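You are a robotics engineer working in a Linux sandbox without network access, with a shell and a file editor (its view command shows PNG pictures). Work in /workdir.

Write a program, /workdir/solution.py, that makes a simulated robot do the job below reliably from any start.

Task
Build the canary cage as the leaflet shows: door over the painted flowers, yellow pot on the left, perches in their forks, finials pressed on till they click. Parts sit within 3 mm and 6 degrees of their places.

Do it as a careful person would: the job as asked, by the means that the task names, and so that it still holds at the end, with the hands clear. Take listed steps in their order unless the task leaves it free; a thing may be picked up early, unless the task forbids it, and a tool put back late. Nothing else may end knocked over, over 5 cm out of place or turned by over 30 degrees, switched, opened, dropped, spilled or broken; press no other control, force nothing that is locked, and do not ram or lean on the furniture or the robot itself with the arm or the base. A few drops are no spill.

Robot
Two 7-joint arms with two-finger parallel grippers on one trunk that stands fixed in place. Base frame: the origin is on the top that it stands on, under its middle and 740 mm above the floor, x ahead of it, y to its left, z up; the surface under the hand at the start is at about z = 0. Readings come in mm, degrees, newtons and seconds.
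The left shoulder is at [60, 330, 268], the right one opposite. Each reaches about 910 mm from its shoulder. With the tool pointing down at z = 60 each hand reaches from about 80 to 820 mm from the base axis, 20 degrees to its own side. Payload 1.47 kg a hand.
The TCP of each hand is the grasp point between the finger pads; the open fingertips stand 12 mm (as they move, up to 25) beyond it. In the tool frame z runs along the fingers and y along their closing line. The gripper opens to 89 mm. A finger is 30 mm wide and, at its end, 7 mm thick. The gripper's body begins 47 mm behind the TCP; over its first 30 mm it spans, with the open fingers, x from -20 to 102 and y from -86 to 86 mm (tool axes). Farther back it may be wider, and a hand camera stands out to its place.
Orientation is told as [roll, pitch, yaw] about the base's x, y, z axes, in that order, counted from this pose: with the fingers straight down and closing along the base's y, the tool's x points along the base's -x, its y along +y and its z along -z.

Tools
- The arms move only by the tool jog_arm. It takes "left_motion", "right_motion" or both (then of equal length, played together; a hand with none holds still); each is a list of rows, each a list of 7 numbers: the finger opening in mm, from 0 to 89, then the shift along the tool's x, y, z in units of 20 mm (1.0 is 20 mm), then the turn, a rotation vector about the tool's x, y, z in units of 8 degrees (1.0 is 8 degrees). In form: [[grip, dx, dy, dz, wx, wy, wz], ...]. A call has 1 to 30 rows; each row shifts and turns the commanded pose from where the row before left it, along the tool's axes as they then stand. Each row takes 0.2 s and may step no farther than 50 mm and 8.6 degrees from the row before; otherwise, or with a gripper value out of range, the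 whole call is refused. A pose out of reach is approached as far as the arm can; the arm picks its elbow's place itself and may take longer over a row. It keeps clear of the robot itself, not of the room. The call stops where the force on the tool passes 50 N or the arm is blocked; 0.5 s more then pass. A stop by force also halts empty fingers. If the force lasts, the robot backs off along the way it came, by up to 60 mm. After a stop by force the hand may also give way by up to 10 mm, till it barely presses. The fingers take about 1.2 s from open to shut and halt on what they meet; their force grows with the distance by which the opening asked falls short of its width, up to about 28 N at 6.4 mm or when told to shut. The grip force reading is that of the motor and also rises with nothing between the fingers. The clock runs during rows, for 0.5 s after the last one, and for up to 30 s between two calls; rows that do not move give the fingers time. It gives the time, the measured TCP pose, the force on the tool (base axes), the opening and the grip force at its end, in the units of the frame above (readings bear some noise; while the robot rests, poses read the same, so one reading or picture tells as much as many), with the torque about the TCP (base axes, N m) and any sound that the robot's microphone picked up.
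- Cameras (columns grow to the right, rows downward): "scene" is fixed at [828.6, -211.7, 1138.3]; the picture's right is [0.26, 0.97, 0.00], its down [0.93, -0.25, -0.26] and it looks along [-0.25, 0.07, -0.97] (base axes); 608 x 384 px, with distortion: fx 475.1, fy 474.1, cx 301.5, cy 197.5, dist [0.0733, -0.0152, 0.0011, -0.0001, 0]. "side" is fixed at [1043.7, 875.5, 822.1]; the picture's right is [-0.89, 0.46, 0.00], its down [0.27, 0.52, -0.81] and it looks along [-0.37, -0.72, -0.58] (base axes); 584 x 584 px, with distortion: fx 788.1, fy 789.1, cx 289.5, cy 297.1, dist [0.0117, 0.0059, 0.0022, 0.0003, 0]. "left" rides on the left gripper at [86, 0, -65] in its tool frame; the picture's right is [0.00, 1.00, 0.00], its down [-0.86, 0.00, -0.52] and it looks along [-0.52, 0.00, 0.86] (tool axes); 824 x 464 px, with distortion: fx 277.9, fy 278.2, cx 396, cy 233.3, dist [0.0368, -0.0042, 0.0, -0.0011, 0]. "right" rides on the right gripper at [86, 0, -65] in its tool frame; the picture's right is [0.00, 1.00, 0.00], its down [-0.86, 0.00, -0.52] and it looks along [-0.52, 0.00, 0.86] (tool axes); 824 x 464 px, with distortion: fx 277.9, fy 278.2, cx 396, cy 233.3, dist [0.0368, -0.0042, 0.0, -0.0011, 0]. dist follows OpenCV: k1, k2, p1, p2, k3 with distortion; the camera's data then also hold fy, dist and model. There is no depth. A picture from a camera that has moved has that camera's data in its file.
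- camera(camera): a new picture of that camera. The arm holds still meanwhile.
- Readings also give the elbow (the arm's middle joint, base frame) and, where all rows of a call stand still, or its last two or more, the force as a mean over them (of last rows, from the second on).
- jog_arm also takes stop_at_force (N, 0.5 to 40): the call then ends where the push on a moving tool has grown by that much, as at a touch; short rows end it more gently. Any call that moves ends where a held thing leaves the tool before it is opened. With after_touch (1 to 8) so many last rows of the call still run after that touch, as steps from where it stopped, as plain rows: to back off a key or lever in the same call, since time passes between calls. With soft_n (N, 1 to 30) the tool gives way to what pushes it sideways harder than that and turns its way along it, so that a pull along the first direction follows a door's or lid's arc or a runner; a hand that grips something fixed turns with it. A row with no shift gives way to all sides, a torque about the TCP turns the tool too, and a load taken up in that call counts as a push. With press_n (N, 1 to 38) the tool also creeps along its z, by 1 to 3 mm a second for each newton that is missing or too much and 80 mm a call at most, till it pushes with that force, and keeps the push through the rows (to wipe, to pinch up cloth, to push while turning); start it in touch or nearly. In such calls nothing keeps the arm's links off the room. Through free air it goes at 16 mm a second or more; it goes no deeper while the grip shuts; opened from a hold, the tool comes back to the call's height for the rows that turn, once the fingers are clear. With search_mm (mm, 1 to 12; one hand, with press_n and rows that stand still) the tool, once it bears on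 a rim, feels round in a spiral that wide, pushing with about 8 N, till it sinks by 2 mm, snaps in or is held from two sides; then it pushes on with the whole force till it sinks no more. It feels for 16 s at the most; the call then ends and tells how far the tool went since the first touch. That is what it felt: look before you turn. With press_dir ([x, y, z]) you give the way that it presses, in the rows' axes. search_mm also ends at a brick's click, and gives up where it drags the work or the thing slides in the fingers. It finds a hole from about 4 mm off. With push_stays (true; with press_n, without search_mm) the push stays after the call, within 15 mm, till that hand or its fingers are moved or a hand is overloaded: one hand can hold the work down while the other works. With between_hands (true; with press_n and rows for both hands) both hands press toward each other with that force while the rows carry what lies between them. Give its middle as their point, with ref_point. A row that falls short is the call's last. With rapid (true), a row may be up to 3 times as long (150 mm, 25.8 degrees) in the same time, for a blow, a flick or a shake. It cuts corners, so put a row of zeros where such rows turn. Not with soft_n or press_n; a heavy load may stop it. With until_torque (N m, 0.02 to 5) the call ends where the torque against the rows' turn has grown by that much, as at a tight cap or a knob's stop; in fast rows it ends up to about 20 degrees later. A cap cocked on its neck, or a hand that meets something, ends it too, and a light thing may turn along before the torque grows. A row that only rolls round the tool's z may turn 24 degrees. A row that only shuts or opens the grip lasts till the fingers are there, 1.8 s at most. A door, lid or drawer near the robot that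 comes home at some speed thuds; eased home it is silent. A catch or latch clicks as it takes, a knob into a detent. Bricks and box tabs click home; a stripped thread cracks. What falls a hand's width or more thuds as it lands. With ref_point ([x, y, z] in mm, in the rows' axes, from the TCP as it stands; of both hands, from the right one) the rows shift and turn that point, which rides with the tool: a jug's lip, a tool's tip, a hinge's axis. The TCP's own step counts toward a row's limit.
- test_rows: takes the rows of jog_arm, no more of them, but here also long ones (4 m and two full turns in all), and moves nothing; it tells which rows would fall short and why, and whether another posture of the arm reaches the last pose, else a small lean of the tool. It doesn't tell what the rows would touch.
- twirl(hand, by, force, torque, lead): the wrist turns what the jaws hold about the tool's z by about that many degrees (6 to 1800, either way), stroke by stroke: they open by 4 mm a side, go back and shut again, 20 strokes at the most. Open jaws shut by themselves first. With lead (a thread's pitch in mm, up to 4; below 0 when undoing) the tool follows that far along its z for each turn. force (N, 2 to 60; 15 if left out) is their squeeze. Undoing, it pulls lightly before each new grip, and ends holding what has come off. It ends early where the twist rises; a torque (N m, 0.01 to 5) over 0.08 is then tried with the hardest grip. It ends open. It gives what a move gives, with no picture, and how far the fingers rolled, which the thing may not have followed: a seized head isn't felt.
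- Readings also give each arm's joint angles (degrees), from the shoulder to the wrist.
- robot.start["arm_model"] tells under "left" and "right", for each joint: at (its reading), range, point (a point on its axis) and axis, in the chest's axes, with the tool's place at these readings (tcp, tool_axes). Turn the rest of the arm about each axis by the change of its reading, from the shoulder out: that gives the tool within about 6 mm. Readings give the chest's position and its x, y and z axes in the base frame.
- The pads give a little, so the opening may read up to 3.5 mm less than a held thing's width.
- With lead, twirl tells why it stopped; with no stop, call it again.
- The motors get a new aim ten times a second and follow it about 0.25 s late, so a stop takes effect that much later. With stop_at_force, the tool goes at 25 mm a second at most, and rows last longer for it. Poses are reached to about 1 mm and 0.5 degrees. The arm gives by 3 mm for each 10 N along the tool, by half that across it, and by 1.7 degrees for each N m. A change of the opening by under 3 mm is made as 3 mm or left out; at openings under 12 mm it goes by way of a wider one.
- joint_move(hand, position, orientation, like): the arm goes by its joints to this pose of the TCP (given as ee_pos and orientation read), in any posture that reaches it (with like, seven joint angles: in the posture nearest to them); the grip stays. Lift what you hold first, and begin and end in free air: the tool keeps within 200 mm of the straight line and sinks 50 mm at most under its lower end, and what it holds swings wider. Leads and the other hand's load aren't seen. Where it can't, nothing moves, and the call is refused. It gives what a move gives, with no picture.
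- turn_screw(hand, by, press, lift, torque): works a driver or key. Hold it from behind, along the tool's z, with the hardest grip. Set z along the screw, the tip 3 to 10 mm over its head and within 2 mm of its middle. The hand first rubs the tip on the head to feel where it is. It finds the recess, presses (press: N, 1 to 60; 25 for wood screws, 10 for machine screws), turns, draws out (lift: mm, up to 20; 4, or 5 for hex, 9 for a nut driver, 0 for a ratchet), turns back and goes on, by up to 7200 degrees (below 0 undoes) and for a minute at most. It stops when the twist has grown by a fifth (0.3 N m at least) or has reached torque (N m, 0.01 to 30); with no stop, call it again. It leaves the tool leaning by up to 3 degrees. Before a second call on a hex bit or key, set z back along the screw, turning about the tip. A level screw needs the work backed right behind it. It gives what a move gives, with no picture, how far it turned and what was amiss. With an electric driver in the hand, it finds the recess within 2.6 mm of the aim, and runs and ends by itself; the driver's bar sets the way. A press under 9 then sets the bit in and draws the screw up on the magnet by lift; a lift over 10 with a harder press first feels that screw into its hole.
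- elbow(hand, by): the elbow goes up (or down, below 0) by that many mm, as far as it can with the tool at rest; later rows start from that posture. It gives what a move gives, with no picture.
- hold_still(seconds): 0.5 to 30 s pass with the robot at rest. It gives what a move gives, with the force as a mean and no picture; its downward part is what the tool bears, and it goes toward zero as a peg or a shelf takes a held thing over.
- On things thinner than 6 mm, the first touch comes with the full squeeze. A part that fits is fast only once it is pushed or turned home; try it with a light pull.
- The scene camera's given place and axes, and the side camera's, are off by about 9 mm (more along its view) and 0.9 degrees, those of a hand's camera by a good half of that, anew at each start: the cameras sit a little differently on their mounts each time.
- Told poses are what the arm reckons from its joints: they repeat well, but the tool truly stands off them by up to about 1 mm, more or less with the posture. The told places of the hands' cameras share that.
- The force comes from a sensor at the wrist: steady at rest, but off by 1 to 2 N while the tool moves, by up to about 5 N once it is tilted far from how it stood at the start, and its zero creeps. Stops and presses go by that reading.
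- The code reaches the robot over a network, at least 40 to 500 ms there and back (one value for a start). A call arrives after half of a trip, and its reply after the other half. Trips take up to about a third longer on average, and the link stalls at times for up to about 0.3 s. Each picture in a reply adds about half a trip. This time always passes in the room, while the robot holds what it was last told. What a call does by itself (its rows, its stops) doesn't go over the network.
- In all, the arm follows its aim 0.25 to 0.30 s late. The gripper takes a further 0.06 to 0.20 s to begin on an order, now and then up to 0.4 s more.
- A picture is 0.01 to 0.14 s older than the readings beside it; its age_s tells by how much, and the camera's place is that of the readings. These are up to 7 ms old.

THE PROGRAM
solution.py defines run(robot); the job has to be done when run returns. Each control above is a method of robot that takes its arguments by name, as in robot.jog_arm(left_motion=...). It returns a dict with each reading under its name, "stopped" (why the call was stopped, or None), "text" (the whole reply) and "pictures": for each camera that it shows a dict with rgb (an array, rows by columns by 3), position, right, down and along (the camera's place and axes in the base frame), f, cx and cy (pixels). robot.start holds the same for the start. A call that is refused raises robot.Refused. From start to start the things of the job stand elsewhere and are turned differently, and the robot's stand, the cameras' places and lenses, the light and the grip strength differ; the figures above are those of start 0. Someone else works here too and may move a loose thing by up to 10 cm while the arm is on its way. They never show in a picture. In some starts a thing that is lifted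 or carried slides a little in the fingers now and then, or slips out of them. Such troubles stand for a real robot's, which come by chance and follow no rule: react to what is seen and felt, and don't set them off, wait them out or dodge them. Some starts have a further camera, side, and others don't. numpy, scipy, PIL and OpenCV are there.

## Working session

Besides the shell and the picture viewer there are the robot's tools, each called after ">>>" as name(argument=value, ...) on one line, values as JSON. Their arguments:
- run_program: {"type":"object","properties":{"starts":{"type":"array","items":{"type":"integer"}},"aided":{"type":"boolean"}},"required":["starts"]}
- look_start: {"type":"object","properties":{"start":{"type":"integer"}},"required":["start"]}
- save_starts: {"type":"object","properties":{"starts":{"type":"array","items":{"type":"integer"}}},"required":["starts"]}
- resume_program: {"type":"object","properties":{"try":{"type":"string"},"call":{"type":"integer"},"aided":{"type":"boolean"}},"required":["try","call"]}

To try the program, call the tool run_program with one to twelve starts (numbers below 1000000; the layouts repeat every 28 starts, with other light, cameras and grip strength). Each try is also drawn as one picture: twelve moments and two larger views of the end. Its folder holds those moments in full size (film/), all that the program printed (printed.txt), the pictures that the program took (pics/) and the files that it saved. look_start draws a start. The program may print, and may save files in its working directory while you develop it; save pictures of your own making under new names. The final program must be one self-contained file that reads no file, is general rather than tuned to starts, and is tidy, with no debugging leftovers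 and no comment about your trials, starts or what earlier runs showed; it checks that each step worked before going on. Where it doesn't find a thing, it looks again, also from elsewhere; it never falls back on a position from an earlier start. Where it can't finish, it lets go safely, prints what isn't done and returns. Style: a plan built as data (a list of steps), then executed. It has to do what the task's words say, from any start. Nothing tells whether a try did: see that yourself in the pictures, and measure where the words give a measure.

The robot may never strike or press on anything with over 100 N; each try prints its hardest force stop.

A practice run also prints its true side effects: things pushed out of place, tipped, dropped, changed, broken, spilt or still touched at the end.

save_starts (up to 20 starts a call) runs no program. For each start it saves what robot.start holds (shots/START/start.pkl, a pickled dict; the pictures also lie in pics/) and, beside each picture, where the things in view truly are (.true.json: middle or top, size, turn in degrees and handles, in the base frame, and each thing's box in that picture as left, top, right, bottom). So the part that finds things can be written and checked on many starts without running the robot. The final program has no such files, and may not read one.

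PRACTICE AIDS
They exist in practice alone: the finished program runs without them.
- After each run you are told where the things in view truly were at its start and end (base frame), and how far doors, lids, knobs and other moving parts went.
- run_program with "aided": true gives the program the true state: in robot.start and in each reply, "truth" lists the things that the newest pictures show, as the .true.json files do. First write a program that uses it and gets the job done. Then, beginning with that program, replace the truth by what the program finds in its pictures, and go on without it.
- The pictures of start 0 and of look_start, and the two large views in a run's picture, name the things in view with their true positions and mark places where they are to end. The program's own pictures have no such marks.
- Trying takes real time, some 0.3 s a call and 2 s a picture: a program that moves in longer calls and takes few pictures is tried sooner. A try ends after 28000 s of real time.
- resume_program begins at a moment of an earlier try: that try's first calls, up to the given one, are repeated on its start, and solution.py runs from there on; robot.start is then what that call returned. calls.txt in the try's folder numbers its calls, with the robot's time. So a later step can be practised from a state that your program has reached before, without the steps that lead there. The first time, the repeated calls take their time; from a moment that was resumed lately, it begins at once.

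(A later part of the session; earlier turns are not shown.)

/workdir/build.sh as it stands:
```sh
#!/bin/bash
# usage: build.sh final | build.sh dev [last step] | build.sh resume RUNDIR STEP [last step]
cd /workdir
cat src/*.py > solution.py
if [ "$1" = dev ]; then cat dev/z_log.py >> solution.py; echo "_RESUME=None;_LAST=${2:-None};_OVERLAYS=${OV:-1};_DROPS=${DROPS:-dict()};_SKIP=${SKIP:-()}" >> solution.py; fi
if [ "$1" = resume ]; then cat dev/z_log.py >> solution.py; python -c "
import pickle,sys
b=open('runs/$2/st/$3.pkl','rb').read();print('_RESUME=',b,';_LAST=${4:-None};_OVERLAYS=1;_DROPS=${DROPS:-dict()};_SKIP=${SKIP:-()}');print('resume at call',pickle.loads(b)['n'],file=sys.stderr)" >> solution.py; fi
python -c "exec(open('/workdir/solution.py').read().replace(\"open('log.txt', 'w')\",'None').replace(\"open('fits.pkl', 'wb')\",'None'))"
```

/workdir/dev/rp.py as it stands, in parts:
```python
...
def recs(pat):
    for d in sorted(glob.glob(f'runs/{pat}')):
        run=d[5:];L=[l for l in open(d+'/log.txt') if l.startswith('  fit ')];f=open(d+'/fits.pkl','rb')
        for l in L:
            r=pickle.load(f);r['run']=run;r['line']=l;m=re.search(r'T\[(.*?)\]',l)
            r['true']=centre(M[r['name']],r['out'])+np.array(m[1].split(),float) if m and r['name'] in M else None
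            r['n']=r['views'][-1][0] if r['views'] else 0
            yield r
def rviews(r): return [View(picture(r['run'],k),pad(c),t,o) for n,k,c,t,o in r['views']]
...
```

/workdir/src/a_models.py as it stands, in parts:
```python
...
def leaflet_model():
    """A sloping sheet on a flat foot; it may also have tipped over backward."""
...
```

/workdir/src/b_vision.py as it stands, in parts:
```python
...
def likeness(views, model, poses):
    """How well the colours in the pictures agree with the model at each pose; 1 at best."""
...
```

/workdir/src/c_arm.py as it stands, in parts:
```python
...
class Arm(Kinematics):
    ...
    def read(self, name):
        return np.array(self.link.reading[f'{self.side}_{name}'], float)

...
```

>>> run_program(starts=[57,29], aided=true)

```text
start 57: the program ran to its end; ended at 404 s after 196 calls; force stops 0; side effects: none; picture: runs/040_start57/film.png
truly, at the start (base frame, mm): cage base middle [475.0, -3.0, 17.0], turned -131.0 degrees; floor tray middle [726.0, -75.0, 23.0], turned 134.0 degrees; cage roof middle [671.0, -223.0, 65.0], turned 137.0 degrees; corner post middle [90.0, 193.0, 106.0], turned 131.0 degrees; corner post middle [132.0, 229.0, 106.0], turned 131.0 degrees; corner post middle [173.0, 265.0, 106.0], turned 131.0 degrees; corner post middle [215.0, 301.0, 106.0], turned 131.0 degrees; door panel middle [299.0, 164.0, 84.0], turned 131.0 degrees; back panel middle [266.0, 136.0, 84.0], turned -49.0 degrees; end panel middle [200.0, 126.0, 84.0], turned 131.0 degrees; end panel middle [164.0, 95.0, 84.0], turned 131.0 degrees; perch middle [360.0, 177.0, 28.0], turned 131.0 degrees; perch middle [393.0, 205.0, 28.0], turned 131.0 degrees; seed pot middle [289.0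, 268.0, 29.0], turned 131.0 degrees; water pot middle [320.0, 343.0, 29.0], turned -136.0 degrees; finial middle [830.0, -150.0, 23.0], turned 117.0 degrees
truly, at the end (base frame, mm): cage base middle [475.0, -3.0, 17.0], turned -131.0 degrees; floor tray middle [476.0, -3.0, 33.0], turned -131.0 degrees; cage roof middle [671.0, -223.0, 65.0], turned 137.0 degrees; corner post middle [90.0, 193.0, 106.0], turned 131.0 degrees; corner post middle [132.0, 229.0, 106.0], turned 131.0 degrees; corner post middle [173.0, 265.0, 106.0], turned 131.0 degrees; corner post middle [215.0, 301.0, 106.0], turned 131.0 degrees; door panel middle [299.0, 164.0, 84.0], turned 131.0 degrees; back panel middle [266.0, 136.0, 84.0], turned -49.0 degrees; end panel middle [200.0, 126.0, 84.0], turned 131.0 degrees; end panel middle [164.0, 95.0, 84.0], turned 131.0 degrees; perch middle [360.0, 177.0, 28.0], turned 131.0 degrees; perch middle [393.0, 205.0, 28.0], turned 131.0 degrees; seed pot middle [289.0, 268.0, 29.0], turned 131.0 degrees; water pot middle [320.0, 343.0, 29.0], turned -136.0 degrees; finial middle [830.0, -150.0, 23.0], turned 117.0 degrees
built 196 calls 546 s

start 29: the program ran to its end; ended at 435 s after 234 calls; force stops 0; side effects: none; picture: runs/040_start29/film.png
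truly, at the start (base frame, mm): cage base middle [475.0, -3.0, 17.0], turned -131.0 degrees; floor tray middle [726.0, -75.0, 23.0], turned 134.0 degrees; cage roof middle [671.0, -223.0, 65.0], turned 137.0 degrees; corner post middle [90.0, 193.0, 106.0], turned 130.0 degrees; corner post middle [132.0, 229.0, 106.0], turned 130.0 degrees; corner post middle [173.0, 265.0, 106.0], turned 130.0 degrees; corner post middle [215.0, 300.0, 106.0], turned 130.0 degrees; door panel middle [299.0, 164.0, 84.0], turned 130.0 degrees; back panel middle [266.0, 136.0, 84.0], turned -50.0 degrees; end panel middle [200.0, 126.0, 84.0], turned 130.0 degrees; end panel middle [164.0, 95.0, 84.0], turned 130.0 degrees; perch middle [360.0, 177.0, 28.0], turned 130.0 degrees; perch middle [393.0, 205.0, 28.0], turned 130.0 degrees; seed pot middle [289.0, 268.0, 29.0], turned 130.0 degrees; water pot middle [320.0, 343.0, 29.0], turned -136.0 degrees; finial middle [830.0, -150.0, 23.0], turned 117.0 degrees
truly, at the end (base frame, mm): cage base middle [475.0, -3.0, 17.0], turned -131.0 degrees; floor tray middle [475.0, -3.0, 33.0], turned -131.0 degrees; cage roof middle [671.0, -223.0, 65.0], turned 137.0 degrees; corner post middle [90.0, 193.0, 106.0], turned 130.0 degrees; corner post middle [132.0, 229.0, 106.0], turned 130.0 degrees; corner post middle [173.0, 265.0, 106.0], turned 130.0 degrees; corner post middle [215.0, 300.0, 106.0], turned 130.0 degrees; door panel middle [299.0, 164.0, 84.0], turned 130.0 degrees; back panel middle [266.0, 136.0, 84.0], turned -50.0 degrees; end panel middle [200.0, 126.0, 84.0], turned 130.0 degrees; end panel middle [164.0, 95.0, 84.0], turned 130.0 degrees; perch middle [360.0, 177.0, 28.0], turned 130.0 degrees; perch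 middle [393.0, 205.0, 28.0], turned 130.0 degrees; seed pot middle [289.0, 268.0, 29.0], turned 130.0 degrees; water pot middle [320.0, 343.0, 29.0], turned -136.0 degrees; finial middle [373.0, 288.0, 22.0], turned -139.0 degrees
built 234 calls 595 s
```

```bash
cd /workdir; for s in 57 29; do sed -n '/^== 6/,/^== 7/p' runs/040_start$s/log.txt | cut -c1-170 | grep -v " joi " | head -24; grep "fit.*leaflet" runs/040_start$s/log.txt | head -3 | cut -c1-170; done; python - <<'E'
import cv2,glob,numpy as np
rows=[]
for s in (57,29):
    f=sorted(glob.glob(f'runs/040_start{s}/film/*.png'))
    ims=[cv2.imread(x) for x in (f[0],f[-1])]
    rows.append(np.hstack([cv2.resize(i[int(i.shape[0]*.25):,int(i.shape[1]*.4):],(640,500),interpolation=cv2.INTER_CUBIC) for i in ims]))
cv2.imwrite('v/a.png',np.vstack(rows))
E
```

```text
== 6 base within reach  call 86  real 248
   #87 t207 jog r3 [ 690.6 -180.8  214.1] w0.0 F[ 0.   0.2 -0.1] j3=0   
   #89 t214 jog r22 [ 497.3 -172.4   68.2] w0.0 F[0.3 0.6 0.3] j3=-1 {'stop_at_force': 12.0}  
   #90 t216 jog r6 [ 545.2 -130.    68.3] w0.0 F[0.1 0.2 0. ] j3=0   
  fit find_leaflet<clear_leaflet leaflet pics[94] sup 0.68 n164 d[ 2.  -0.4 -0.  -0.2  0.4 -0.6] -> (574.9 -318.6 202.2|136.9|[-0.67, -0.71, -0.22]) 0.1s 
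  fit find_leaflet<clear_leaflet leaflet pics[94] sup 0.55 n133 d[ 5.7 -9.2  0.3 -0.6 -0.4 -2.9] -> (457.2 -434.4 0.6|-43.3|[-0.01, 0.01, 1.0]) 0.1s 
  fit find_leaflet<clear_leaflet leaflet pics[94] sup 0.24 n65 d[-29.2 -10.8   0.    0.    0.1  -5.9] -> (694.8 -652.8 -0.2|74.6|[0.0, -0.0, 1.0]) 0.1s 
  fit find_leaflet<clear_leaflet leaflet pics[94] sup 0.30 n122 d[ 3.6  4.4 -0.1  0.2 -0.1  7.7] -> (542.6 -119.6 202.4|-46.2|[0.7, 0.68, -0.22]) 0.1s 
  fit find_leaflet<clear_leaflet leaflet pics[94] sup 0.35 n89 d[-50.4 -39.3  -0.    0.    0.   14. ] -> (494.1 -158.4 0.0|-50.2|[0.0, -0.0, 1.0]) 0.1s 
  fit find_leaflet<clear_leaflet leaflet pics[94] sup 0.24 n144 d[ 44.2 -36.2   0.    0.   -0.2   6.2] -> (787.9 -194.6 202.7|-131.0|[0.74, -0.64, -0.22]) 0.1s 
   #98 t237 jog r11 [ 488.2 -176.5   69.5] w0.0 F[0.2 0.3 0.1] j3=-0 {'stop_at_force': 12.0}  
   #99 t238 jog r3 [ 509.  -153.5   69.5] w0.0 F[0. 0. 0.] j3=0   
  fit find_leaflet<clear_leaflet leaflet pics[103] sup 0.60 n134 d[ 4.5 -7.1  0.  -0.2  0.2 -1.5] -> (571.3 -321.5 202.5|138.3|[-0.65, -0.73, -0.22]) 0.1s 
  fit find_leaflet<clear_leaflet leaflet pics[103] sup 0.54 n130 d[ 6.7 -7.1  0.5 -0.7 -0.4 -2.8] -> (456.8 -440.1 0.9|-42.0|[-0.01, 0.01, 1.0]) 0.1s 
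  fit find_leaflet<clear_leaflet leaflet pics[103] sup 0.22 n137 d[-27.1  -7.4   0.    0.1   0.2   7.8] -> (658.8 -142.5 203.4|-105.3|[0.94, -0.26, -0.23]) 0.1s 
  fit find_leaflet<clear_leaflet leaflet pics[103] sup 0.37 n72 d[ -3.2 -31.6   0.   -0.1   0.    9.6] -> (721.5 -651.0 -0.0|90.0|[0.0, 0.0, 1.0]) 0.1s 
  fit find_leaflet<clear_leaflet leaflet pics[103] sup 0.35 n87 d[-22.2 -22.5  -0.1   0.1   0.1  14.4] -> (507.3 -151.7 0.0|-46.5|[0.0, -0.0, 1.0]) 0.1s 
  fit find_leaflet<clear_leaflet leaflet pics[103] sup 0.26 n127 d[-0.2 -5.   0.1 -0.2  0.1  2.7] -> (503.4 -132.0 203.5|-37.8|[0.6, 0.77, -0.23]) 0.1s 
 > locate
  fit inspect<g mat pics[108, 111] sup 0.46 n69 d[-1.1 -1.3 -0.1 -0.   0.   0.1] -> (608.4 -274.0 -0.1|-133.8|[0.0, 0.0, 1.0]) 0.1s 
  recognise finial pics[108, 111] r15 1.00/0.72/115(863.7 -194.7 21.6|89.0|[-0.03, -1.0, 0.04]) 0.99/0.71/117(863.5 -194.7 22.6|88.7|[-0.02, -1.0, 0.01]) 0.64/0.33/139(86
 LEG finial 3 right rest c16.7 at[-12.  -19.2  14.5] z[0.0, 1.0, -0.0] (863.7 -194.7 21.6|179.7|[-0.03, -1.0, 0.04])>(248.5 20.5 23.3|175.6|[-0.08, -1.0, -0.0]) 6.7s
 > take
   #113 t276 jog r3 [ 836.7 -205.9   92.2] w34.8 F[0.  0.2 0.2] j3=1   
  fit find_leaflet<find_big_things leaflet pics[6] sup 0.46 n126 d[-1.8  5.8  0.2 -0.  -0.4 -0.4] -> (611.8 -315.2 203.7|131.3|[-0.73, -0.64, -0.23]) 0.1s 
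  fit find_leaflet<find_big_things leaflet pics[6] sup 0.26 n132 d[ -9.4 -18.4  -0.    0.1  -0.    9.6] -> (679.3 -442.0 -0.0|96.9|[-0.0, -0.0, 1.0]) 0.1s 
  fit find_leaflet<find_big_things leaflet pics[6] sup 0.28 n129 d[-26.  -13.4   0.   -0.    0.2  -4.9] -> (583.8 -65.9 203.4|-101.4|[0.95, -0.19, -0.23]) 0.1s 
== 6 base within reach  call 85  real 232
   #86 t191 jog r3 [694.1 -99.  216.7] w0.0 F[0.2 0.6 0.2] j3=0   
   #88 t199 jog r22 [ 491.  -179.7   68.7] w0.0 F[1.2 1.1 0.9] j3=-1 {'stop_at_force': 12.0}  
   #89 t201 jog r6 [ 538.7 -136.5   69.1] w0.0 F[ 0.6 -0.1  0.3] j3=-0   
  fit find_leaflet<clear_leaflet leaflet pics[93] sup 0.70 n137 d[-5.3  1.3  0.1 -0.2  0.2 -0.1] -> (564.0 -322.9 202.5|138.4|[-0.65, -0.73, -0.22]) 0.1s 
  fit find_leaflet<clear_leaflet leaflet pics[93] sup 0.26 n148 d[  9.9 -11.   -0.   -0.    0.2   1.5] -> (526.5 -396.7 -0.3|113.5|[0.0, 0.0, 1.0]) 0.1s 
  fit find_leaflet<clear_leaflet leaflet pics[93] sup 0.58 n80 d[-21.   -1.4   0.   -0.   -0.   13.3] -> (530.6 -118.0 -0.0|-44.8|[-0.0, 0.0, 1.0]) 0.1s 
  fit find_leaflet<clear_leaflet leaflet pics[93] sup 0.21 n93 d[-14.2 -69.3  -0.   -0.   -0.   -3.3] -> (513.3 -128.7 202.9|-85.5|[0.97, 0.08, -0.22]) 0.1s 
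  fit find_leaflet<clear_leaflet leaflet pics[93] sup 0.29 n124 d[ 16.5 -21.4   0.1   0.   -0.1 -12. ] -> (304.6 -194.1 0.0|-44.6|[-0.0, -0.0, 1.0]) 0.1s 
  fit find_leaflet<clear_leaflet leaflet pics[93] sup 0.24 n100 d[25.1 47.1 -0.  -0.1  0.   4.1] -> (928.2 -541.9 202.8|163.5|[-0.28, -0.93, -0.22]) 0.1s 
 > locate
  fit inspect<g mat pics[98, 101] sup 0.75 n67 d[-0.1  0.5 -0.1 -0.   0.  -0.3] -> (659.2 -176.3 -0.1|-43.7|[0.0, 0.0, 1.0]) 0.1s 
  recognise finial pics[98, 101] r15 0.93/0.66/120(862.5 -194.3 21.6|89.0|[-0.02, -1.0, 0.04]) 0.91/0.63/113(862.3 -194.4 22.6|88.9|[-0.02, -1.0, 0.01]) 0.87/0.67/118(862
 LEG finial 4 right rest c16.9 at[-12.  -19.2  14.5] z[0.0, 1.0, -0.0] (862.5 -194.3 21.6|-179.9|[-0.02, -1.0, 0.04])>(250.3 18.6 25.2|175.7|[-0.08, -1.0, 0.0]) 6.5s
 > take
   #103 t239 jog r3 [ 835.2 -205.7   93.1] w34.8 F[-0.6  0.7  0. ] j3=0   
  fit look_again<seize finial pics[105] sup 0.76 n55 d[ 0.1 -0.1 -0.  -0.1  0.   0.2] -> (862.6 -194.4 21.5|89.2|[-0.02, -1.0, 0.04]) 0.1s 
   #106 t242 jog r1 [ 835.2 -205.7   93. ] w34.8 F[-0.6  0.6  0.1] j3=0   
   #107 t244 jog r7 [ 851.8 -206.6   64.2] w34.8 F[-0.7  0.8  0. ] j3=0 {'stop_at_force': 6.0}  
  fit look_again<seize finial pics[109] sup 0.76 n58 d[-0.3  0.2 -0.  -0.1  0.   0.7] -> (862.1 -194.2 21.5|89.7|[-0.01, -1.0, 0.04]) 0.1s 
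   #110 t246 jog r1 [ 851.8 -206.6   64.3] w34.8 F[-0.5  0.6  0.1] j3=1   
   #111 t247 jog r3 [ 858.1 -207.9   53.5] w34.8 F[-0.5  0.7  0.3] j3=1 {'stop_at_force': 6.0}  
   #112 t249 jog r5 [ 862.3 -208.    45.7] w34.8 F[-0.4  0.6  0.3] j3=1 {'stop_at_force': 6.0}  
  fit look_again<seize finial pics[114] sup 0.68 n61 d[-0.1 -0.2 -0.1  0.  -0.   0.2] -> (861.9 -194.5 21.4|89.2|[-0.01, -1.0, 0.04]) 0.1s 
  fit find_leaflet<find_big_things leaflet pics[6] sup 0.60 n134 d[-11.7  -3.8   0.2   0.    0.4  -2.1] -> (590.9 -317.5 202.7|132.1|[-0.72, -0.65, -0.22]) 0.1s 
  fit find_leaflet<find_big_things leaflet pics[6] sup 0.18 n141 d[ 28.1 -24.3  -0.   -0.3  -0.3   7.1] -> (555.5 -365.2 0.7|54.5|[-0.01, 0.01, 1.0]) 0.1s 
  fit find_leaflet<find_big_things leaflet pics[6] sup 0.45 n89 d[ -5.3 -40.9  -0.1   0.   -0.1  19.2] -> (552.7 -159.0 -0.2|-44.7|[-0.0, -0.0, 1.0]) 0.1s 
```

View /workdir/v/a.png

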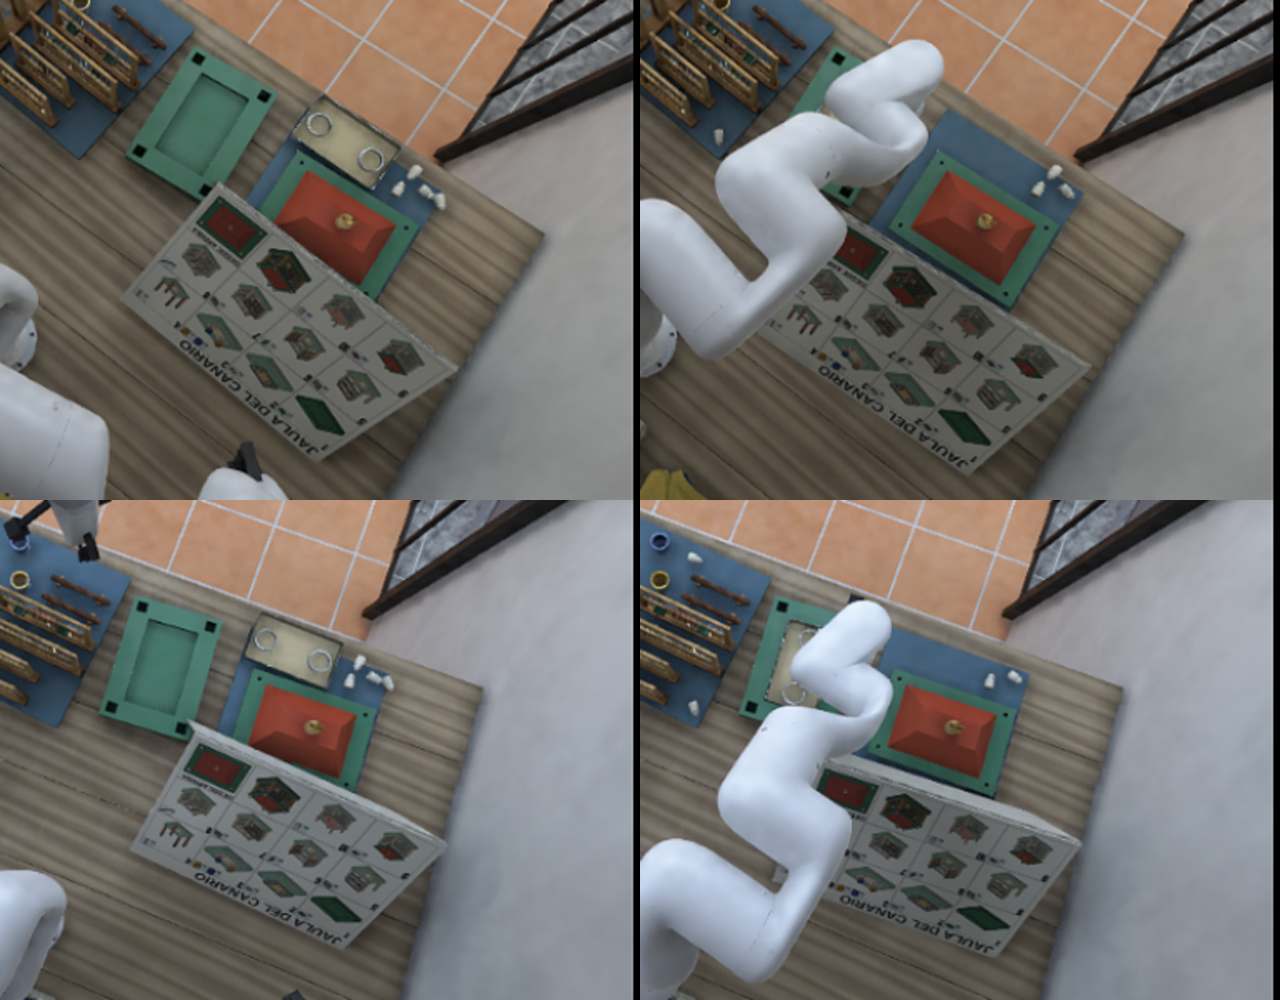

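```bash
cd /workdir && sed -n 1,40p dev/rp.py | cut -c1-220; cat > /tmp/l4.py <<'E'
exec(open('/workdir/dev/rp.py').read().split("if __name__")[0])
m=leaflet_model()
for run in('040_start57','040_start29','034_start57'):
    R=[r for r in recs(run) if r['name']=='leaflet'];out={}
    for r in R:
        v=rviews(r);out.setdefault(r['views'][0][0],[]).append((round(float(r['sup']+likeness(v,m,r['out'])),2),round(r['out'][2,2],1)))
    for k,v in out.items(): print(run,k,sorted(v)[::-1][:3])
E
python /tmp/l4.py
```

```text
import glob,os,json,pickle,re,sys
os.chdir('/workdir')
exec(''.join(open(f).read() for f in sorted(glob.glob('/workdir/src/*.py'))))
np.set_printoptions(precision=2,suppress=True,linewidth=200)
pad=lambda c:np.r_[c,0,0][:11]
def MODELS():
    return {'leaflet': leaflet_model(), 'base': base_model(), 'board': board_model(),'mat': mat_model(), 'roof': roof_model(), 'tray': tray_model(),'yellow pot': pot_model('yellow'), 'blue pot': pot_model('blue'),'post':
M=MODELS()
def picture(run,k):
    f=[f for f in sorted(glob.glob(f'runs/{run}/pics/*.png'),key=lambda f:int(os.path.basename(f).split('_')[0])) if '/000_' not in f][k-1];p=json.load(open(f[:-3]+'json'));p['rgb']=cv2.imread(f)[...,::-1].copy();return 
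def centre(model,pose):
    P = np.vstack([apply(s.pose, grid(*[(-h, h) for h in s.half])) for s in model.solids]); return apply(pose, ((P.min(0) + P.max(0)) / 2)[None])[0]
def recs(pat):
    for d in sorted(glob.glob(f'runs/{pat}')):
        run=d[5:];L=[l for l in open(d+'/log.txt') if l.startswith('  fit ')];f=open(d+'/fits.pkl','rb')
        for l in L:
            r=pickle.load(f);r['run']=run;r['line']=l;m=re.search(r'T\[(.*?)\]',l)
            r['true']=centre(M[r['name']],r['out'])+np.array(m[1].split(),float) if m and r['name'] in M else None
            r['n']=r['views'][-1][0] if r['views'] else 0
            yield r
def rviews(r): return [View(picture(r['run'],k),pad(c),t,o) for n,k,c,t,o in r['views']]
def rsolids(r): return [Solid(*s) for s in r['solids']]
def refit(r,model=None,views=None,**k):
    a=dict(pose=r['pose'],solids=rsolids(r),spread=r['spread'],frame=r['frame'],riders=[(M[n],l) for n,l in r['riders']]);a.update(k)
    return fit(views or rviews(r),model or M[r['name']],**a)
def draw(v,items,solids=(),z=2,crop=True):
    im=cv2.resize(v.picture['rgb'][...,::-1],None,fx=z,fy=z,interpolation=cv2.INTER_CUBIC);us=[]
    for m,p in items:
        E=Edges(v,m,p,list(solids)).scan(4);o,w=E.match(.6);us+=list(E.pixels)
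        for u,ww in zip(E.pixels,w): cv2.circle(im,tuple(int(round(((a+.5)*z-.5)*8)) for a in u),8,(255,0,255) if ww>.4 else (0,255,255),-1,cv2.LINE_AA,3)
    if us and crop:
        lo=np.maximum(np.min(us,0)*z-70,0).astype(int);hi=(np.max(us,0)*z+70).astype(int);im=im[lo[1]:hi[1],lo[0]:hi[0]]
    return im
def show(ims,H=400,cols=3):
    ims=[cv2.resize(i,None,fx=min(H/i.shape[0],1500/cols/i.shape[1]),fy=min(H/i.shape[0],1500/cols/i.shape[1]),interpolation=cv2.INTER_AREA) for i in ims]
    ims=[np.pad(i[:H],((0,max(0,H-i.shape[0])),(0,3),(0,0))) for i in ims]
    rows=[np.hstack(ims[k:k+cols]) for k in range(0,len(ims),cols)];W=max(r.shape[1] for r in rows)
    cv2.imwrite('/workdir/v/a.png',np.vstack([np.pad(r,((0,0),(0,W-r.shape[1]),(0,0))) for r in rows]))
040_start57 6 [(1.06, np.float64(-0.2)), (0.42, np.float64(-0.2)), (0.38, np.float64(1.0))]
040_start57 94 [(1.33, np.float64(-0.2)), (0.78, np.float64(1.0)), (0.37, np.float64(1.0))]
040_start57 103 [(1.13, np.float64(-0.2)), (0.77, np.float64(1.0)), (0.54, np.float64(1.0))]
040_start29 6 [(1.1, np.float64(-0.2)), (0.57, np.float64(1.0)), (0.38, np.float64(-0.2))]
040_start29 93 [(1.19, np.float64(-0.2)), (0.73, np.float64(1.0)), (0.51, np.float64(1.0))]
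034_start57 6 [(1.18, np.float64(-0.2)), (0.43, np.float64(-0.2)), (0.34, np.float64(1.0))]
```

```bash
cd /workdir && ./build.sh final && awk 'length>110 {print FILENAME": "FNR": "length}' src/*.py; rm -rf src_041 && cp -r src src_041; grep -c "" solution.py; grep -n "open(\|_log\|pickle" solution.py
```

```text
2589
```

>>> run_program(starts=[113,115,117,118,122,127])

```text
start 113: the program ran to its end; ended at 1117 s after 534 calls; force stops 0; side effects: none; picture: runs/041_start113/film.png
truly, at the start (base frame, mm): cage base middle [475.0, -3.0, 17.0], turned -131.0 degrees; floor tray middle [731.0, -69.0, 23.0], turned 138.0 degrees; cage roof middle [668.0, -226.0, 65.0], turned 137.0 degrees; corner post middle [90.0, 193.0, 106.0], turned 131.0 degrees; corner post middle [132.0, 229.0, 106.0], turned 131.0 degrees; corner post middle [173.0, 265.0, 106.0], turned 131.0 degrees; corner post middle [215.0, 301.0, 106.0], turned 131.0 degrees; door panel middle [299.0, 164.0, 84.0], turned 131.0 degrees; back panel middle [266.0, 136.0, 84.0], turned -49.0 degrees; end panel middle [200.0, 126.0, 84.0], turned 131.0 degrees; end panel middle [164.0, 95.0, 84.0], turned 131.0 degrees; perch middle [360.0, 177.0, 28.0], turned 131.0 degrees; perch middle [393.0, 205.0, 28.0], turned 131.0 degrees; seed pot middle [289.0, 268.0, 29.0], turned 131.0 degrees; water pot middle [320.0, 343.0, 29.0], turned -136.0 degrees; finial middle [830.0, -150.0, 23.0], turned 117.0 degrees
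truly, at the end (base frame, mm): cage base middle [475.0, -3.0, 17.0], turned -131.0 degrees; floor tray middle [476.0, -3.0, 33.0], turned -131.0 degrees; cage roof middle [668.0, -226.0, 65.0], turned 137.0 degrees; corner post middle [90.0, 193.0, 106.0], turned 131.0 degrees; corner post middle [132.0, 229.0, 106.0], turned 131.0 degrees; corner post middle [173.0, 265.0, 106.0], turned 131.0 degrees; corner post middle [215.0, 301.0, 106.0], turned 131.0 degrees; door panel middle [299.0, 164.0, 84.0], turned 131.0 degrees; back panel middle [266.0, 136.0, 84.0], turned -49.0 degrees; end panel middle [200.0, 126.0, 84.0], turned 131.0 degrees; end panel middle [164.0, 95.0, 84.0], turned 131.0 degrees; perch middle [360.0, 177.0, 28.0], turned 131.0 degrees; perch middle [393.0, 205.0, 28.0], turned 131.0 degrees; seed pot middle [512.0, 40.0, 43.0], turned 165.0 degrees; water pot middle [439.0, -44.0, 43.0], turned -99.0 degrees; finial middle [831.0, -150.0, 23.0], turned 117.0 degrees
  11 s  arms out of the view
  11 s  base and kit found
  93 s  cameras calibrated
 100 s  front of the base found
 114 s  kit board surveyed
 147 s  mat surveyed
 220 s  leaflet clear of the work
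 261 s  setback: the fingers met something on the way to the finial 3
 300 s  setback: the fingers met something on the way to the finial 4
 474 s  loose finials made safe
 474 s  base within reach
 529 s  tray fitted
 588 s  yellow pot fitted
 638 s  blue pot fitted
 648 s  setback: the robot refused joint_move: it found no way there; nothing moved
 729 s  setback: the robot refused joint_move: it found no way there; nothing moved
 776 s  setback: the robot refused joint_move: it found no way there; nothing moved
 825 s  setback: the robot refused joint_move: it found no way there; nothing moved
 873 s  setback: the robot refused joint_move: it found no way there; nothing moved
 921 s  setback: the robot refused joint_move: it found no way there; nothing moved
 968 s  setback: the robot refused joint_move: it found no way there; nothing moved
1016 s  setback: the robot refused joint_move: it found no way there; nothing moved
1065 s  setback: the robot refused joint_move: it found no way there; nothing moved
1112 s  setback: the robot refused joint_move: it found no way there; nothing moved
Stopped: the robot refused joint_move: it found no way there; nothing moved.  Not done: post fitted, post fitted, post fitted, post fitted, back panel fitted, end panel fitted, end panel fitted, door panel fitted, perch fitted, perch fitted, roof fitted, finials found, finial put on, finial pressed home, finial put on, finial pressed home, finial put on, finial pressed home, finial put on, finial pressed home, hands clear

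start 115: the program ran to its end; ended at 1420 s after 807 calls; force stops 0; side effects: none; picture: runs/041_start115/film.png
truly, at the start (base frame, mm): cage base middle [559.0, -140.0, 17.0], turned 178.0 degrees; floor tray middle [676.0, -382.0, 23.0], turned 94.0 degrees; cage roof middle [483.0, -561.0, 65.0], turned -100.0 degrees; corner post middle [433.0, 246.0, 106.0], turned 93.0 degrees; corner post middle [488.0, 248.0, 106.0], turned 93.0 degrees; corner post middle [543.0, 251.0, 106.0], turned 93.0 degrees; corner post middle [598.0, 253.0, 106.0], turned 93.0 degrees; door panel middle [580.0, 94.0, 84.0], turned 93.0 degrees; back panel middle [537.0, 92.0, 84.0], turned -87.0 degrees; end panel middle [479.0, 125.0, 84.0], turned 93.0 degrees; end panel middle [431.0, 123.0, 84.0], turned 93.0 degrees; perch middle [636.0, 67.0, 28.0], turned 93.0 degrees; perch middle [679.0, 68.0, 28.0], turned 93.0 degrees; seed pot middle [636.0, 182.0, 29.0], turned 93.0 degrees; water pot middle [689.0, 270.0, 29.0], turned 67.0 degrees; finial middle [700.0, -561.0, 22.0], turned -43.0 degrees
truly, at the end (base frame, mm): cage base middle [559.0, -140.0, 17.0], turned 178.0 degrees; floor tray middle [559.0, -139.0, 33.0], turned 178.0 degrees; cage roof middle [560.0, -139.0, 226.0], turned -2.0 degrees; corner post middle [667.0, -74.0, 102.0], turned 177.0 degrees; corner post middle [661.0, -214.0, 102.0], turned 88.0 degrees; corner post middle [451.0, -205.0, 102.0], turned -2.0 degrees; corner post middle [457.0, -65.0, 102.0], turned -92.0 degrees; door panel middle [562.0, -74.0, 104.0], turned 178.0 degrees; back panel middle [557.0, -202.0, 104.0], turned -2.0 degrees; end panel middle [454.0, -135.0, 104.0], turned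 88.0 degrees; end panel middle [664.0, -144.0, 104.0], turned -92.0 degrees; perch middle [603.0, -141.0, 109.0], turned 88.0 degrees; perch middle [514.0, -139.0, 109.0], turned 88.0 degrees; seed pot middle [614.0, -142.0, 43.0], turned -97.0 degrees; water pot middle [504.0, -137.0, 43.0], turned 87.0 degrees; finial middle [661.0, -214.0, 197.0], turned -98.0 degrees
  11 s  arms out of the view
  11 s  base and kit found
 102 s  cameras calibrated
 108 s  front of the base found
 180 s  kit board surveyed
 197 s  mat surveyed
 197 s  leaflet clear of the work
 197 s  loose finials made safe
 197 s  base within reach
 270 s  tray fitted
 331 s  yellow pot fitted
 390 s  blue pot fitted
 448 s  post fitted
 501 s  post fitted
 544 s  post fitted
 599 s  post fitted
 674 s  back panel fitted
 751 s  end panel fitted
 837 s  end panel fitted
 907 s  door panel fitted
 956 s  perch fitted
1008 s  perch fitted
1074 s  roof fitted
1085 s  finials found
1166 s  finial put on
1179 s  finial pressed home
1250 s  finial put on
1262 s  finial pressed home
1325 s  finial put on
1342 s  finial pressed home
1397 s  finial put on
1414 s  finial pressed home
1420 s  hands clear
The cage is built.

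start 117: the program ran to its end; ended at 1714 s after 968 calls; force stops 0; side effects: none; picture: runs/041_start117/film.png
truly, at the start (base frame, mm): cage base middle [568.0, -185.0, 17.0], turned 93.0 degrees; floor tray middle [656.0, -430.0, 23.0], turned 92.0 degrees; cage roof middle [489.0, -602.0, 65.0], turned 88.0 degrees; corner post middle [430.0, 253.0, 106.0], turned 90.0 degrees; corner post middle [485.0, 253.0, 106.0], turned 90.0 degrees; corner post middle [540.0, 253.0, 106.0], turned 90.0 degrees; corner post middle [595.0, 253.0, 106.0], turned 90.0 degrees; door panel middle [570.0, 95.0, 84.0], turned 90.0 degrees; back panel middle [527.0, 95.0, 84.0], turned -90.0 degrees; end panel middle [470.0, 130.0, 84.0], turned 90.0 degrees; end panel middle [422.0, 130.0, 84.0], turned 90.0 degrees; perch middle [625.0, 65.0, 28.0], turned 90.0 degrees; perch middle [668.0, 65.0, 28.0], turned 90.0 degrees; seed pot middle [630.0, 180.0, 29.0], turned 90.0 degrees; water pot middle [744.0, 319.0, 18.0], turned -4.0 degrees; finial middle [687.0, -552.0, 29.0], turned 92.0 degrees
truly, at the end (base frame, mm): cage base middle [568.0, -185.0, 17.0], turned 93.0 degrees; floor tray middle [567.0, -184.0, 33.0], turned -87.0 degrees; cage roof middle [569.0, -184.0, 226.0], turned -87.0 degrees; corner post middle [643.0, -286.0, 102.0], turned 93.0 degrees; corner post middle [504.0, -293.0, 102.0], turned 3.0 degrees; corner post middle [493.0, -84.0, 102.0], turned -87.0 degrees; corner post middle [632.0, -76.0, 102.0], turned -177.0 degrees; door panel middle [633.0, -181.0, 104.0], turned 93.0 degrees; back panel middle [505.0, -188.0, 104.0], turned -87.0 degrees; end panel middle [562.0, -80.0, 104.0], turned 3.0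 degrees; end panel middle [573.0, -290.0, 104.0], turned 3.0 degrees; perch middle [571.0, -230.0, 109.0], turned 3.0 degrees; perch middle [566.0, -139.0, 109.0], turned 3.0 degrees; seed pot middle [571.0, -239.0, 43.0], turned -161.0 degrees; water pot middle [565.0, -129.0, 43.0], turned -168.0 degrees; finial middle [644.0, -286.0, 197.0], turned 32.0 degrees
  11 s  arms out of the view
  11 s  base and kit found
  97 s  cameras calibrated
 104 s  front of the base found
 160 s  kit board surveyed
 180 s  mat surveyed
 180 s  leaflet clear of the work
 180 s  loose finials made safe
 180 s  base within reach
 257 s  tray fitted
 314 s  yellow pot fitted
 416 s  blue pot fitted
 475 s  post fitted
 522 s  post fitted
 547 s  setback: the post 2 slipped out of the left hand
 697 s  post fitted
 742 s  post fitted
 825 s  back panel fitted
 894 s  end panel fitted
 961 s  end panel fitted
1028 s  door panel fitted
1076 s  perch fitted
1142 s  perch fitted
1204 s  roof fitted
1214 s  finials found
1290 s  finial put on
1302 s  finial pressed home
1371 s  finial put on
1384 s  finial pressed home
1537 s  finial put on
1551 s  finial pressed home
1695 s  finial put on
1712 s  finial pressed home
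1714 s  hands clear
The cage is built.

start 118: the program ran to its end; ended at 1506 s after 901 calls; force stops 0; side effects: none; picture: runs/041_start118/film.png
truly, at the start (base frame, mm): cage base middle [571.0, -156.0, 17.0], turned -10.0 degrees; floor tray middle [682.0, -423.0, 23.0], turned 91.0 degrees; cage roof middle [503.0, -473.0, 65.0], turned 91.0 degrees; corner post middle [422.0, 243.0, 106.0], turned 94.0 degrees; corner post middle [477.0, 248.0, 106.0], turned 94.0 degrees; corner post middle [532.0, 252.0, 106.0], turned 94.0 degrees; corner post middle [587.0, 256.0, 106.0], turned 94.0 degrees; door panel middle [573.0, 96.0, 84.0], turned 94.0 degrees; back panel middle [531.0, 93.0, 84.0], turned -86.0 degrees; end panel middle [471.0, 124.0, 84.0], turned 94.0 degrees; end panel middle [423.0, 120.0, 84.0], turned 94.0 degrees; perch middle [631.0, 71.0, 28.0], turned 94.0 degrees; perch middle [673.0, 74.0, 28.0], turned 94.0 degrees; seed pot middle [646.0, 175.0, 29.0], turned -30.0 degrees; water pot middle [701.0, 234.0, 29.0], turned 177.0 degrees; finial middle [711.0, -545.0, 29.0], turned 91.0 degrees
truly, at the end (base frame, mm): cage base middle [571.0, -156.0, 17.0], turned -10.0 degrees; floor tray middle [572.0, -156.0, 33.0], turned 171.0 degrees; cage roof middle [571.0, -157.0, 226.0], turned 170.0 degrees; corner post middle [663.0, -243.0, 102.0], turned 80.0 degrees; corner post middle [686.0, -105.0, 102.0], turned 170.0 degrees; corner post middle [480.0, -70.0, 102.0], turned -100.0 degrees; corner post middle [456.0, -208.0, 102.0], turned -10.0 degrees; door panel middle [561.0, -220.0, 104.0], turned -10.0 degrees; back panel middle [582.0, -94.0, 104.0], turned 170.0 degrees; end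 panel middle [675.0, -174.0, 104.0], turned -100.0 degrees; end panel middle [468.0, -139.0, 104.0], turned 81.0 degrees; perch middle [527.0, -148.0, 109.0], turned 81.0 degrees; perch middle [616.0, -163.0, 109.0], turned 80.0 degrees; seed pot middle [518.0, -147.0, 43.0], turned -2.0 degrees; water pot middle [626.0, -165.0, 43.0], turned 112.0 degrees; finial middle [663.0, -243.0, 197.0], turned 48.0 degrees
  10 s  arms out of the view
  10 s  base and kit found
  90 s  cameras calibrated
  96 s  front of the base found
 110 s  kit board surveyed
 236 s  mat surveyed
 236 s  leaflet clear of the work
 236 s  loose finials made safe
 236 s  base within reach
 282 s  tray fitted
 346 s  yellow pot fitted
 405 s  blue pot fitted
 454 s  post fitted
 506 s  post fitted
 551 s  post fitted
 599 s  post fitted
 672 s  back panel fitted
 742 s  end panel fitted
 810 s  end panel fitted
 878 s  door panel fitted
 921 s  perch fitted
 969 s  perch fitted
1030 s  roof fitted
1040 s  finials found
1117 s  finial put on
1128 s  finial pressed home
1189 s  finial put on
1201 s  finial pressed home
1334 s  finial put on
1353 s  finial pressed home
1488 s  finial put on
1502 s  finial pressed home
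1506 s  hands clear
The cage is built.

start 122: the program ran to its end; ended at 2144 s after 1190 calls; force stops 0; side effects: none; picture: runs/041_start122/film.png
truly, at the start (base frame, mm): cage base middle [548.0, -163.0, 17.0], turned 88.0 degrees; floor tray middle [693.0, -412.0, 23.0], turned -96.0 degrees; cage roof middle [482.0, -470.0, 65.0], turned 93.0 degrees; corner post middle [430.0, 253.0, 106.0], turned 90.0 degrees; corner post middle [485.0, 253.0, 106.0], turned 90.0 degrees; corner post middle [540.0, 253.0, 106.0], turned 90.0 degrees; corner post middle [595.0, 253.0, 106.0], turned 90.0 degrees; door panel middle [570.0, 95.0, 84.0], turned 90.0 degrees; back panel middle [527.0, 95.0, 84.0], turned -90.0 degrees; end panel middle [470.0, 130.0, 84.0], turned 90.0 degrees; end panel middle [422.0, 130.0, 84.0], turned 90.0 degrees; perch middle [625.0, 65.0, 28.0], turned 90.0 degrees; perch middle [668.0, 65.0, 28.0], turned 90.0 degrees; seed pot middle [630.0, 180.0, 29.0], turned 90.0 degrees; water pot middle [736.0, 207.0, 29.0], turned 85.0 degrees; finial middle [758.0, -530.0, 8.0], turned 38.0 degrees
truly, at the end (base frame, mm): cage base middle [548.0, -163.0, 17.0], turned 88.0 degrees; floor tray middle [548.0, -163.0, 33.0], turned -92.0 degrees; cage roof middle [548.0, -164.0, 226.0], turned -92.0 degrees; corner post middle [615.0, -270.0, 102.0], turned 88.0 degrees; corner post middle [475.0, -266.0, 102.0], turned -2.0 degrees; corner post middle [481.0, -56.0, 102.0], turned -91.0 degrees; corner post middle [621.0, -60.0, 102.0], turned 179.0 degrees; door panel middle [613.0, -165.0, 104.0], turned 88.0 degrees; back panel middle [485.0, -161.0, 104.0], turned -92.0 degrees; end panel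 middle [552.0, -58.0, 104.0], turned -2.0 degrees; end panel middle [545.0, -268.0, 104.0], turned -2.0 degrees; perch middle [547.0, -207.0, 109.0], turned -2.0 degrees; perch middle [548.0, -117.0, 109.0], turned 178.0 degrees; seed pot middle [547.0, -218.0, 43.0], turned -139.0 degrees; water pot middle [550.0, -109.0, 43.0], turned 3.0 degrees; finial middle [481.0, -56.0, 197.0], turned -118.0 degrees
  11 s  arms out of the view
  11 s  base and kit found
  92 s  cameras calibrated
 100 s  front of the base found
 116 s  kit board surveyed
 247 s  mat surveyed
 247 s  leaflet clear of the work
 328 s  loose finials made safe
 328 s  base within reach
 387 s  tray fitted
 450 s  yellow pot fitted
 511 s  blue pot fitted
 568 s  post fitted
 617 s  post fitted
 659 s  post fitted
 719 s  post fitted
 860 s  back panel fitted
 930 s  end panel fitted
 996 s  end panel fitted
1065 s  door panel fitted
1110 s  perch fitted
1163 s  perch fitted
1233 s  roof fitted
1314 s  finials found
1405 s  finial put on
1421 s  finial pressed home
1591 s  finial put on
1614 s  finial pressed home
1677 s  finial put on
1692 s  finial pressed home
2044 s  setback: the finial 4 does not go in
2123 s  finial put on
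2142 s  finial pressed home
2144 s  hands clear
The cage is built.

start 127: the program ran to its end; ended at 1813 s after 966 calls; force stops 0; side effects: none; picture: runs/041_start127/film.png
truly, at the start (base frame, mm): cage base middle [605.0, -159.0, 17.0], turned 11.0 degrees; floor tray middle [671.0, -398.0, 23.0], turned 97.0 degrees; cage roof middle [498.0, -469.0, 65.0], turned 97.0 degrees; corner post middle [430.0, 253.0, 106.0], turned 90.0 degrees; corner post middle [485.0, 253.0, 106.0], turned 90.0 degrees; corner post middle [540.0, 253.0, 106.0], turned 90.0 degrees; corner post middle [595.0, 253.0, 106.0], turned 90.0 degrees; door panel middle [570.0, 95.0, 84.0], turned 90.0 degrees; back panel middle [527.0, 95.0, 84.0], turned -90.0 degrees; end panel middle [470.0, 130.0, 84.0], turned 90.0 degrees; end panel middle [422.0, 130.0, 84.0], turned 90.0 degrees; perch middle [625.0, 65.0, 28.0], turned 90.0 degrees; perch middle [668.0, 65.0, 28.0], turned 90.0 degrees; seed pot middle [669.0, 181.0, 29.0], turned 110.0 degrees; water pot middle [714.0, 323.0, 18.0], turned -177.0 degrees; finial middle [713.0, -517.0, 29.0], turned 97.0 degrees
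truly, at the end (base frame, mm): cage base middle [568.0, -170.0, 17.0], turned 11.0 degrees; floor tray middle [568.0, -171.0, 33.0], turned -169.0 degrees; cage roof middle [569.0, -171.0, 226.0], turned -169.0 degrees; corner post middle [478.0, -259.0, 102.0], turned 11.0 degrees; corner post middle [684.0, -220.0, 102.0], turned 101.0 degrees; corner post middle [452.0, -121.0, 102.0], turned -79.0 degrees; corner post middle [658.0, -82.0, 102.0], turned -169.0 degrees; door panel middle [580.0, -234.0, 104.0], turned 11.0 degrees; back panel middle [556.0, -108.0, 104.0], turned -169.0 degrees; end panel middle [670.0, -150.0, 104.0], turned 101.0 degrees; end panel middle [464.0, -190.0, 104.0], turned 101.0 degrees; perch middle [524.0, -178.0, 109.0], turned 101.0 degrees; perch middle [612.0, -162.0, 109.0], turned 101.0 degrees; seed pot middle [514.0, -181.0, 43.0], turned 132.0 degrees; water pot middle [623.0, -160.0, 43.0], turned -76.0 degrees; finial middle [684.0, -220.0, 197.0], turned 37.0 degrees
  12 s  arms out of the view
  12 s  base and kit found
 107 s  cameras calibrated
 112 s  front of the base found
 172 s  kit board surveyed
 192 s  mat surveyed
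 192 s  leaflet clear of the work
 192 s  loose finials made safe
 267 s  base within reach
 344 s  tray fitted
 419 s  yellow pot fitted
 488 s  blue pot fitted
 551 s  post fitted
 605 s  post fitted
 662 s  post fitted
 732 s  post fitted
 811 s  back panel fitted
 898 s  end panel fitted
 976 s  end panel fitted
1054 s  door panel fitted
1103 s  perch fitted
1162 s  perch fitted
1235 s  roof fitted
1247 s  finials found
1322 s  finial put on
1335 s  finial pressed home
1398 s  finial put on
1412 s  finial pressed home
1460 s  setback: the finial 1 is not where it was
1626 s  finial put on
1648 s  finial pressed home
1791 s  finial put on
1808 s  finial pressed home
1813 s  hands clear
The cage is built.
```

```bash
cd /workdir && cp solution.py solution_041.py && python - <<'E'
import cv2,glob,numpy as np,re
ims=[]
for s in (113,115,117,118,122,127):
    f=sorted(glob.glob(f'runs/041_start{s}/film/*.png'))[-1]
    im=cv2.imread(f);h,w=im.shape[:2]
    c=im[int(h*.3):int(h*.9),int(w*.08):int(w*.8)] if s!=113 else im[int(h*.05):int(h*.7),int(w*.1):int(w*.9)]
    c=cv2.resize(c,(640,330),interpolation=cv2.INTER_CUBIC)
    cv2.putText(c,str(s),(5,22),0,.8,(0,255,255),2);ims.append(c)
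cv2.imwrite('v/a.png',np.vstack([np.hstack(ims[i:i+2]) for i in (0,2,4)]))
E
python dev/seq.py 041_start113 630 780 | cut -c1-170; awk '$2>636 && $2<660' runs/041_start113/calls.txt;  python dev/seq.py 041_start113 150 310 | cut -c1-170
```

```text
 3.1 | #352 t633 l ([441, -43, 65], [-0.22, -0.14, -0.97])
 2.1 1.7 
** 638 s  blue pot fitted
 | #356 t638 l ([452, -35, 117], [-0.22, -0.14, -0.97])
 J3.5 J2.3 J2.4 J2.3 
** 648 s  setback: the robot refused joint_move: it found no way there; nothing moved
 J2.6 J2.3 | #363 t654 s 
 J6.9 J1.4 | #367 t663 l ([288, 162, 258], [-0.0, 0.0, -1.0])
 J2.2 J1.4 | #371 t668 l ([307, 277, 243], [0.0, -0.34, -0.94])
 J23.5 J2.2 | #375 t695 l ([211, 297, 242], [-0.26, -0.22, -0.94])
 J2.4 J2.4 | #379 t701 l ([202, 254, 248], [-0.25, 0.09, -0.96])
 J1.7 | #382 t704 l ([178, 234, 247], [-0.04, 0.25, -0.97])
 J19.5 J1.6 J2.4 J1.6 
** 729 s  setback: the robot refused joint_move: it found no way there; nothing moved
 J3.0 J1.7 J2.4 J2.3 | #392 t740 l ([211, 297, 241], [-0.26, -0.22, -0.94])
 J2.7 J2.6 | #396 t747 l ([201, 275, 247], [-0.24, -0.09, -0.97])
 J1.7 | #399 t750 l ([196, 245, 247], [-0.2, 0.17, -0.97])
 J20.3 J1.6 J1.6 J2.5 
** 776 s  setback: the robot refused joint_move: it found no way there; nothing moved
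354 636.6 s jog_arm
355 637.8 s hold_still
356 638.0 s camera
357 641.5 s joint_move
358 643.8 s joint_move
359 646.2 s joint_move
360 648.5 s joint_move
361 651.1 s joint_move
362 653.4 s joint_move
363 653.6 s camera
 33.4 J2.5 5.1 1.9 J2.1 J2.1 J1.6 | #87 t196 s 
 J6.9 J2.2 J1.4 1.5 2.7 1.3 1.3 J2.3 J1.4 J2.3 
** 220 s  leaflet clear of the work
 | #98 t220 s 
 J7.6 J2.3 J1.5 | #103 t232 r ([812, -209, 108], [0.34, 0.0, -0.94])
 J2.7 | #106 t236 r ([833, -204, 119], [0.38, 0.18, -0.91])
 J11.0 2.7 | #110 t251 r ([831, -246, 80], [0.44, 0.48, -0.76])
 1.1 2.1 | #114 t256 r ([847, -229, 58], [0.45, 0.47, -0.76])
 1.0 1.3 1.6 1.3 
** 261 s  setback: the fingers met something on the way to the finial 3
 J2.3 | #121 t265 r ([813, -208, 108], [0.34, 0.0, -0.94])
 J2.9 | #124 t269 r ([834, -204, 118], [0.38, 0.18, -0.91])
 J7.2 | #127 t278 r ([781, -133, 109], [0.32, -0.12, -0.94])
 J2.0 | #130 t281 r ([796, -135, 116], [0.33, 0.06, -0.94])
 J8.2 J2.6 | #134 t293 r ([803, -188, 82], [0.38, 0.51, -0.77])
 1.1 2.9 1.6 1.2 
** 300 s  setback: the fingers met something on the way to the finial 4
 J2.0 | #141 t303 r ([790, -184, 107], [0.26, 0.22, -0.94])
 J1.9 | #144 t306 r ([802, -178, 115], [0.33, 0.06, -0.94])
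```

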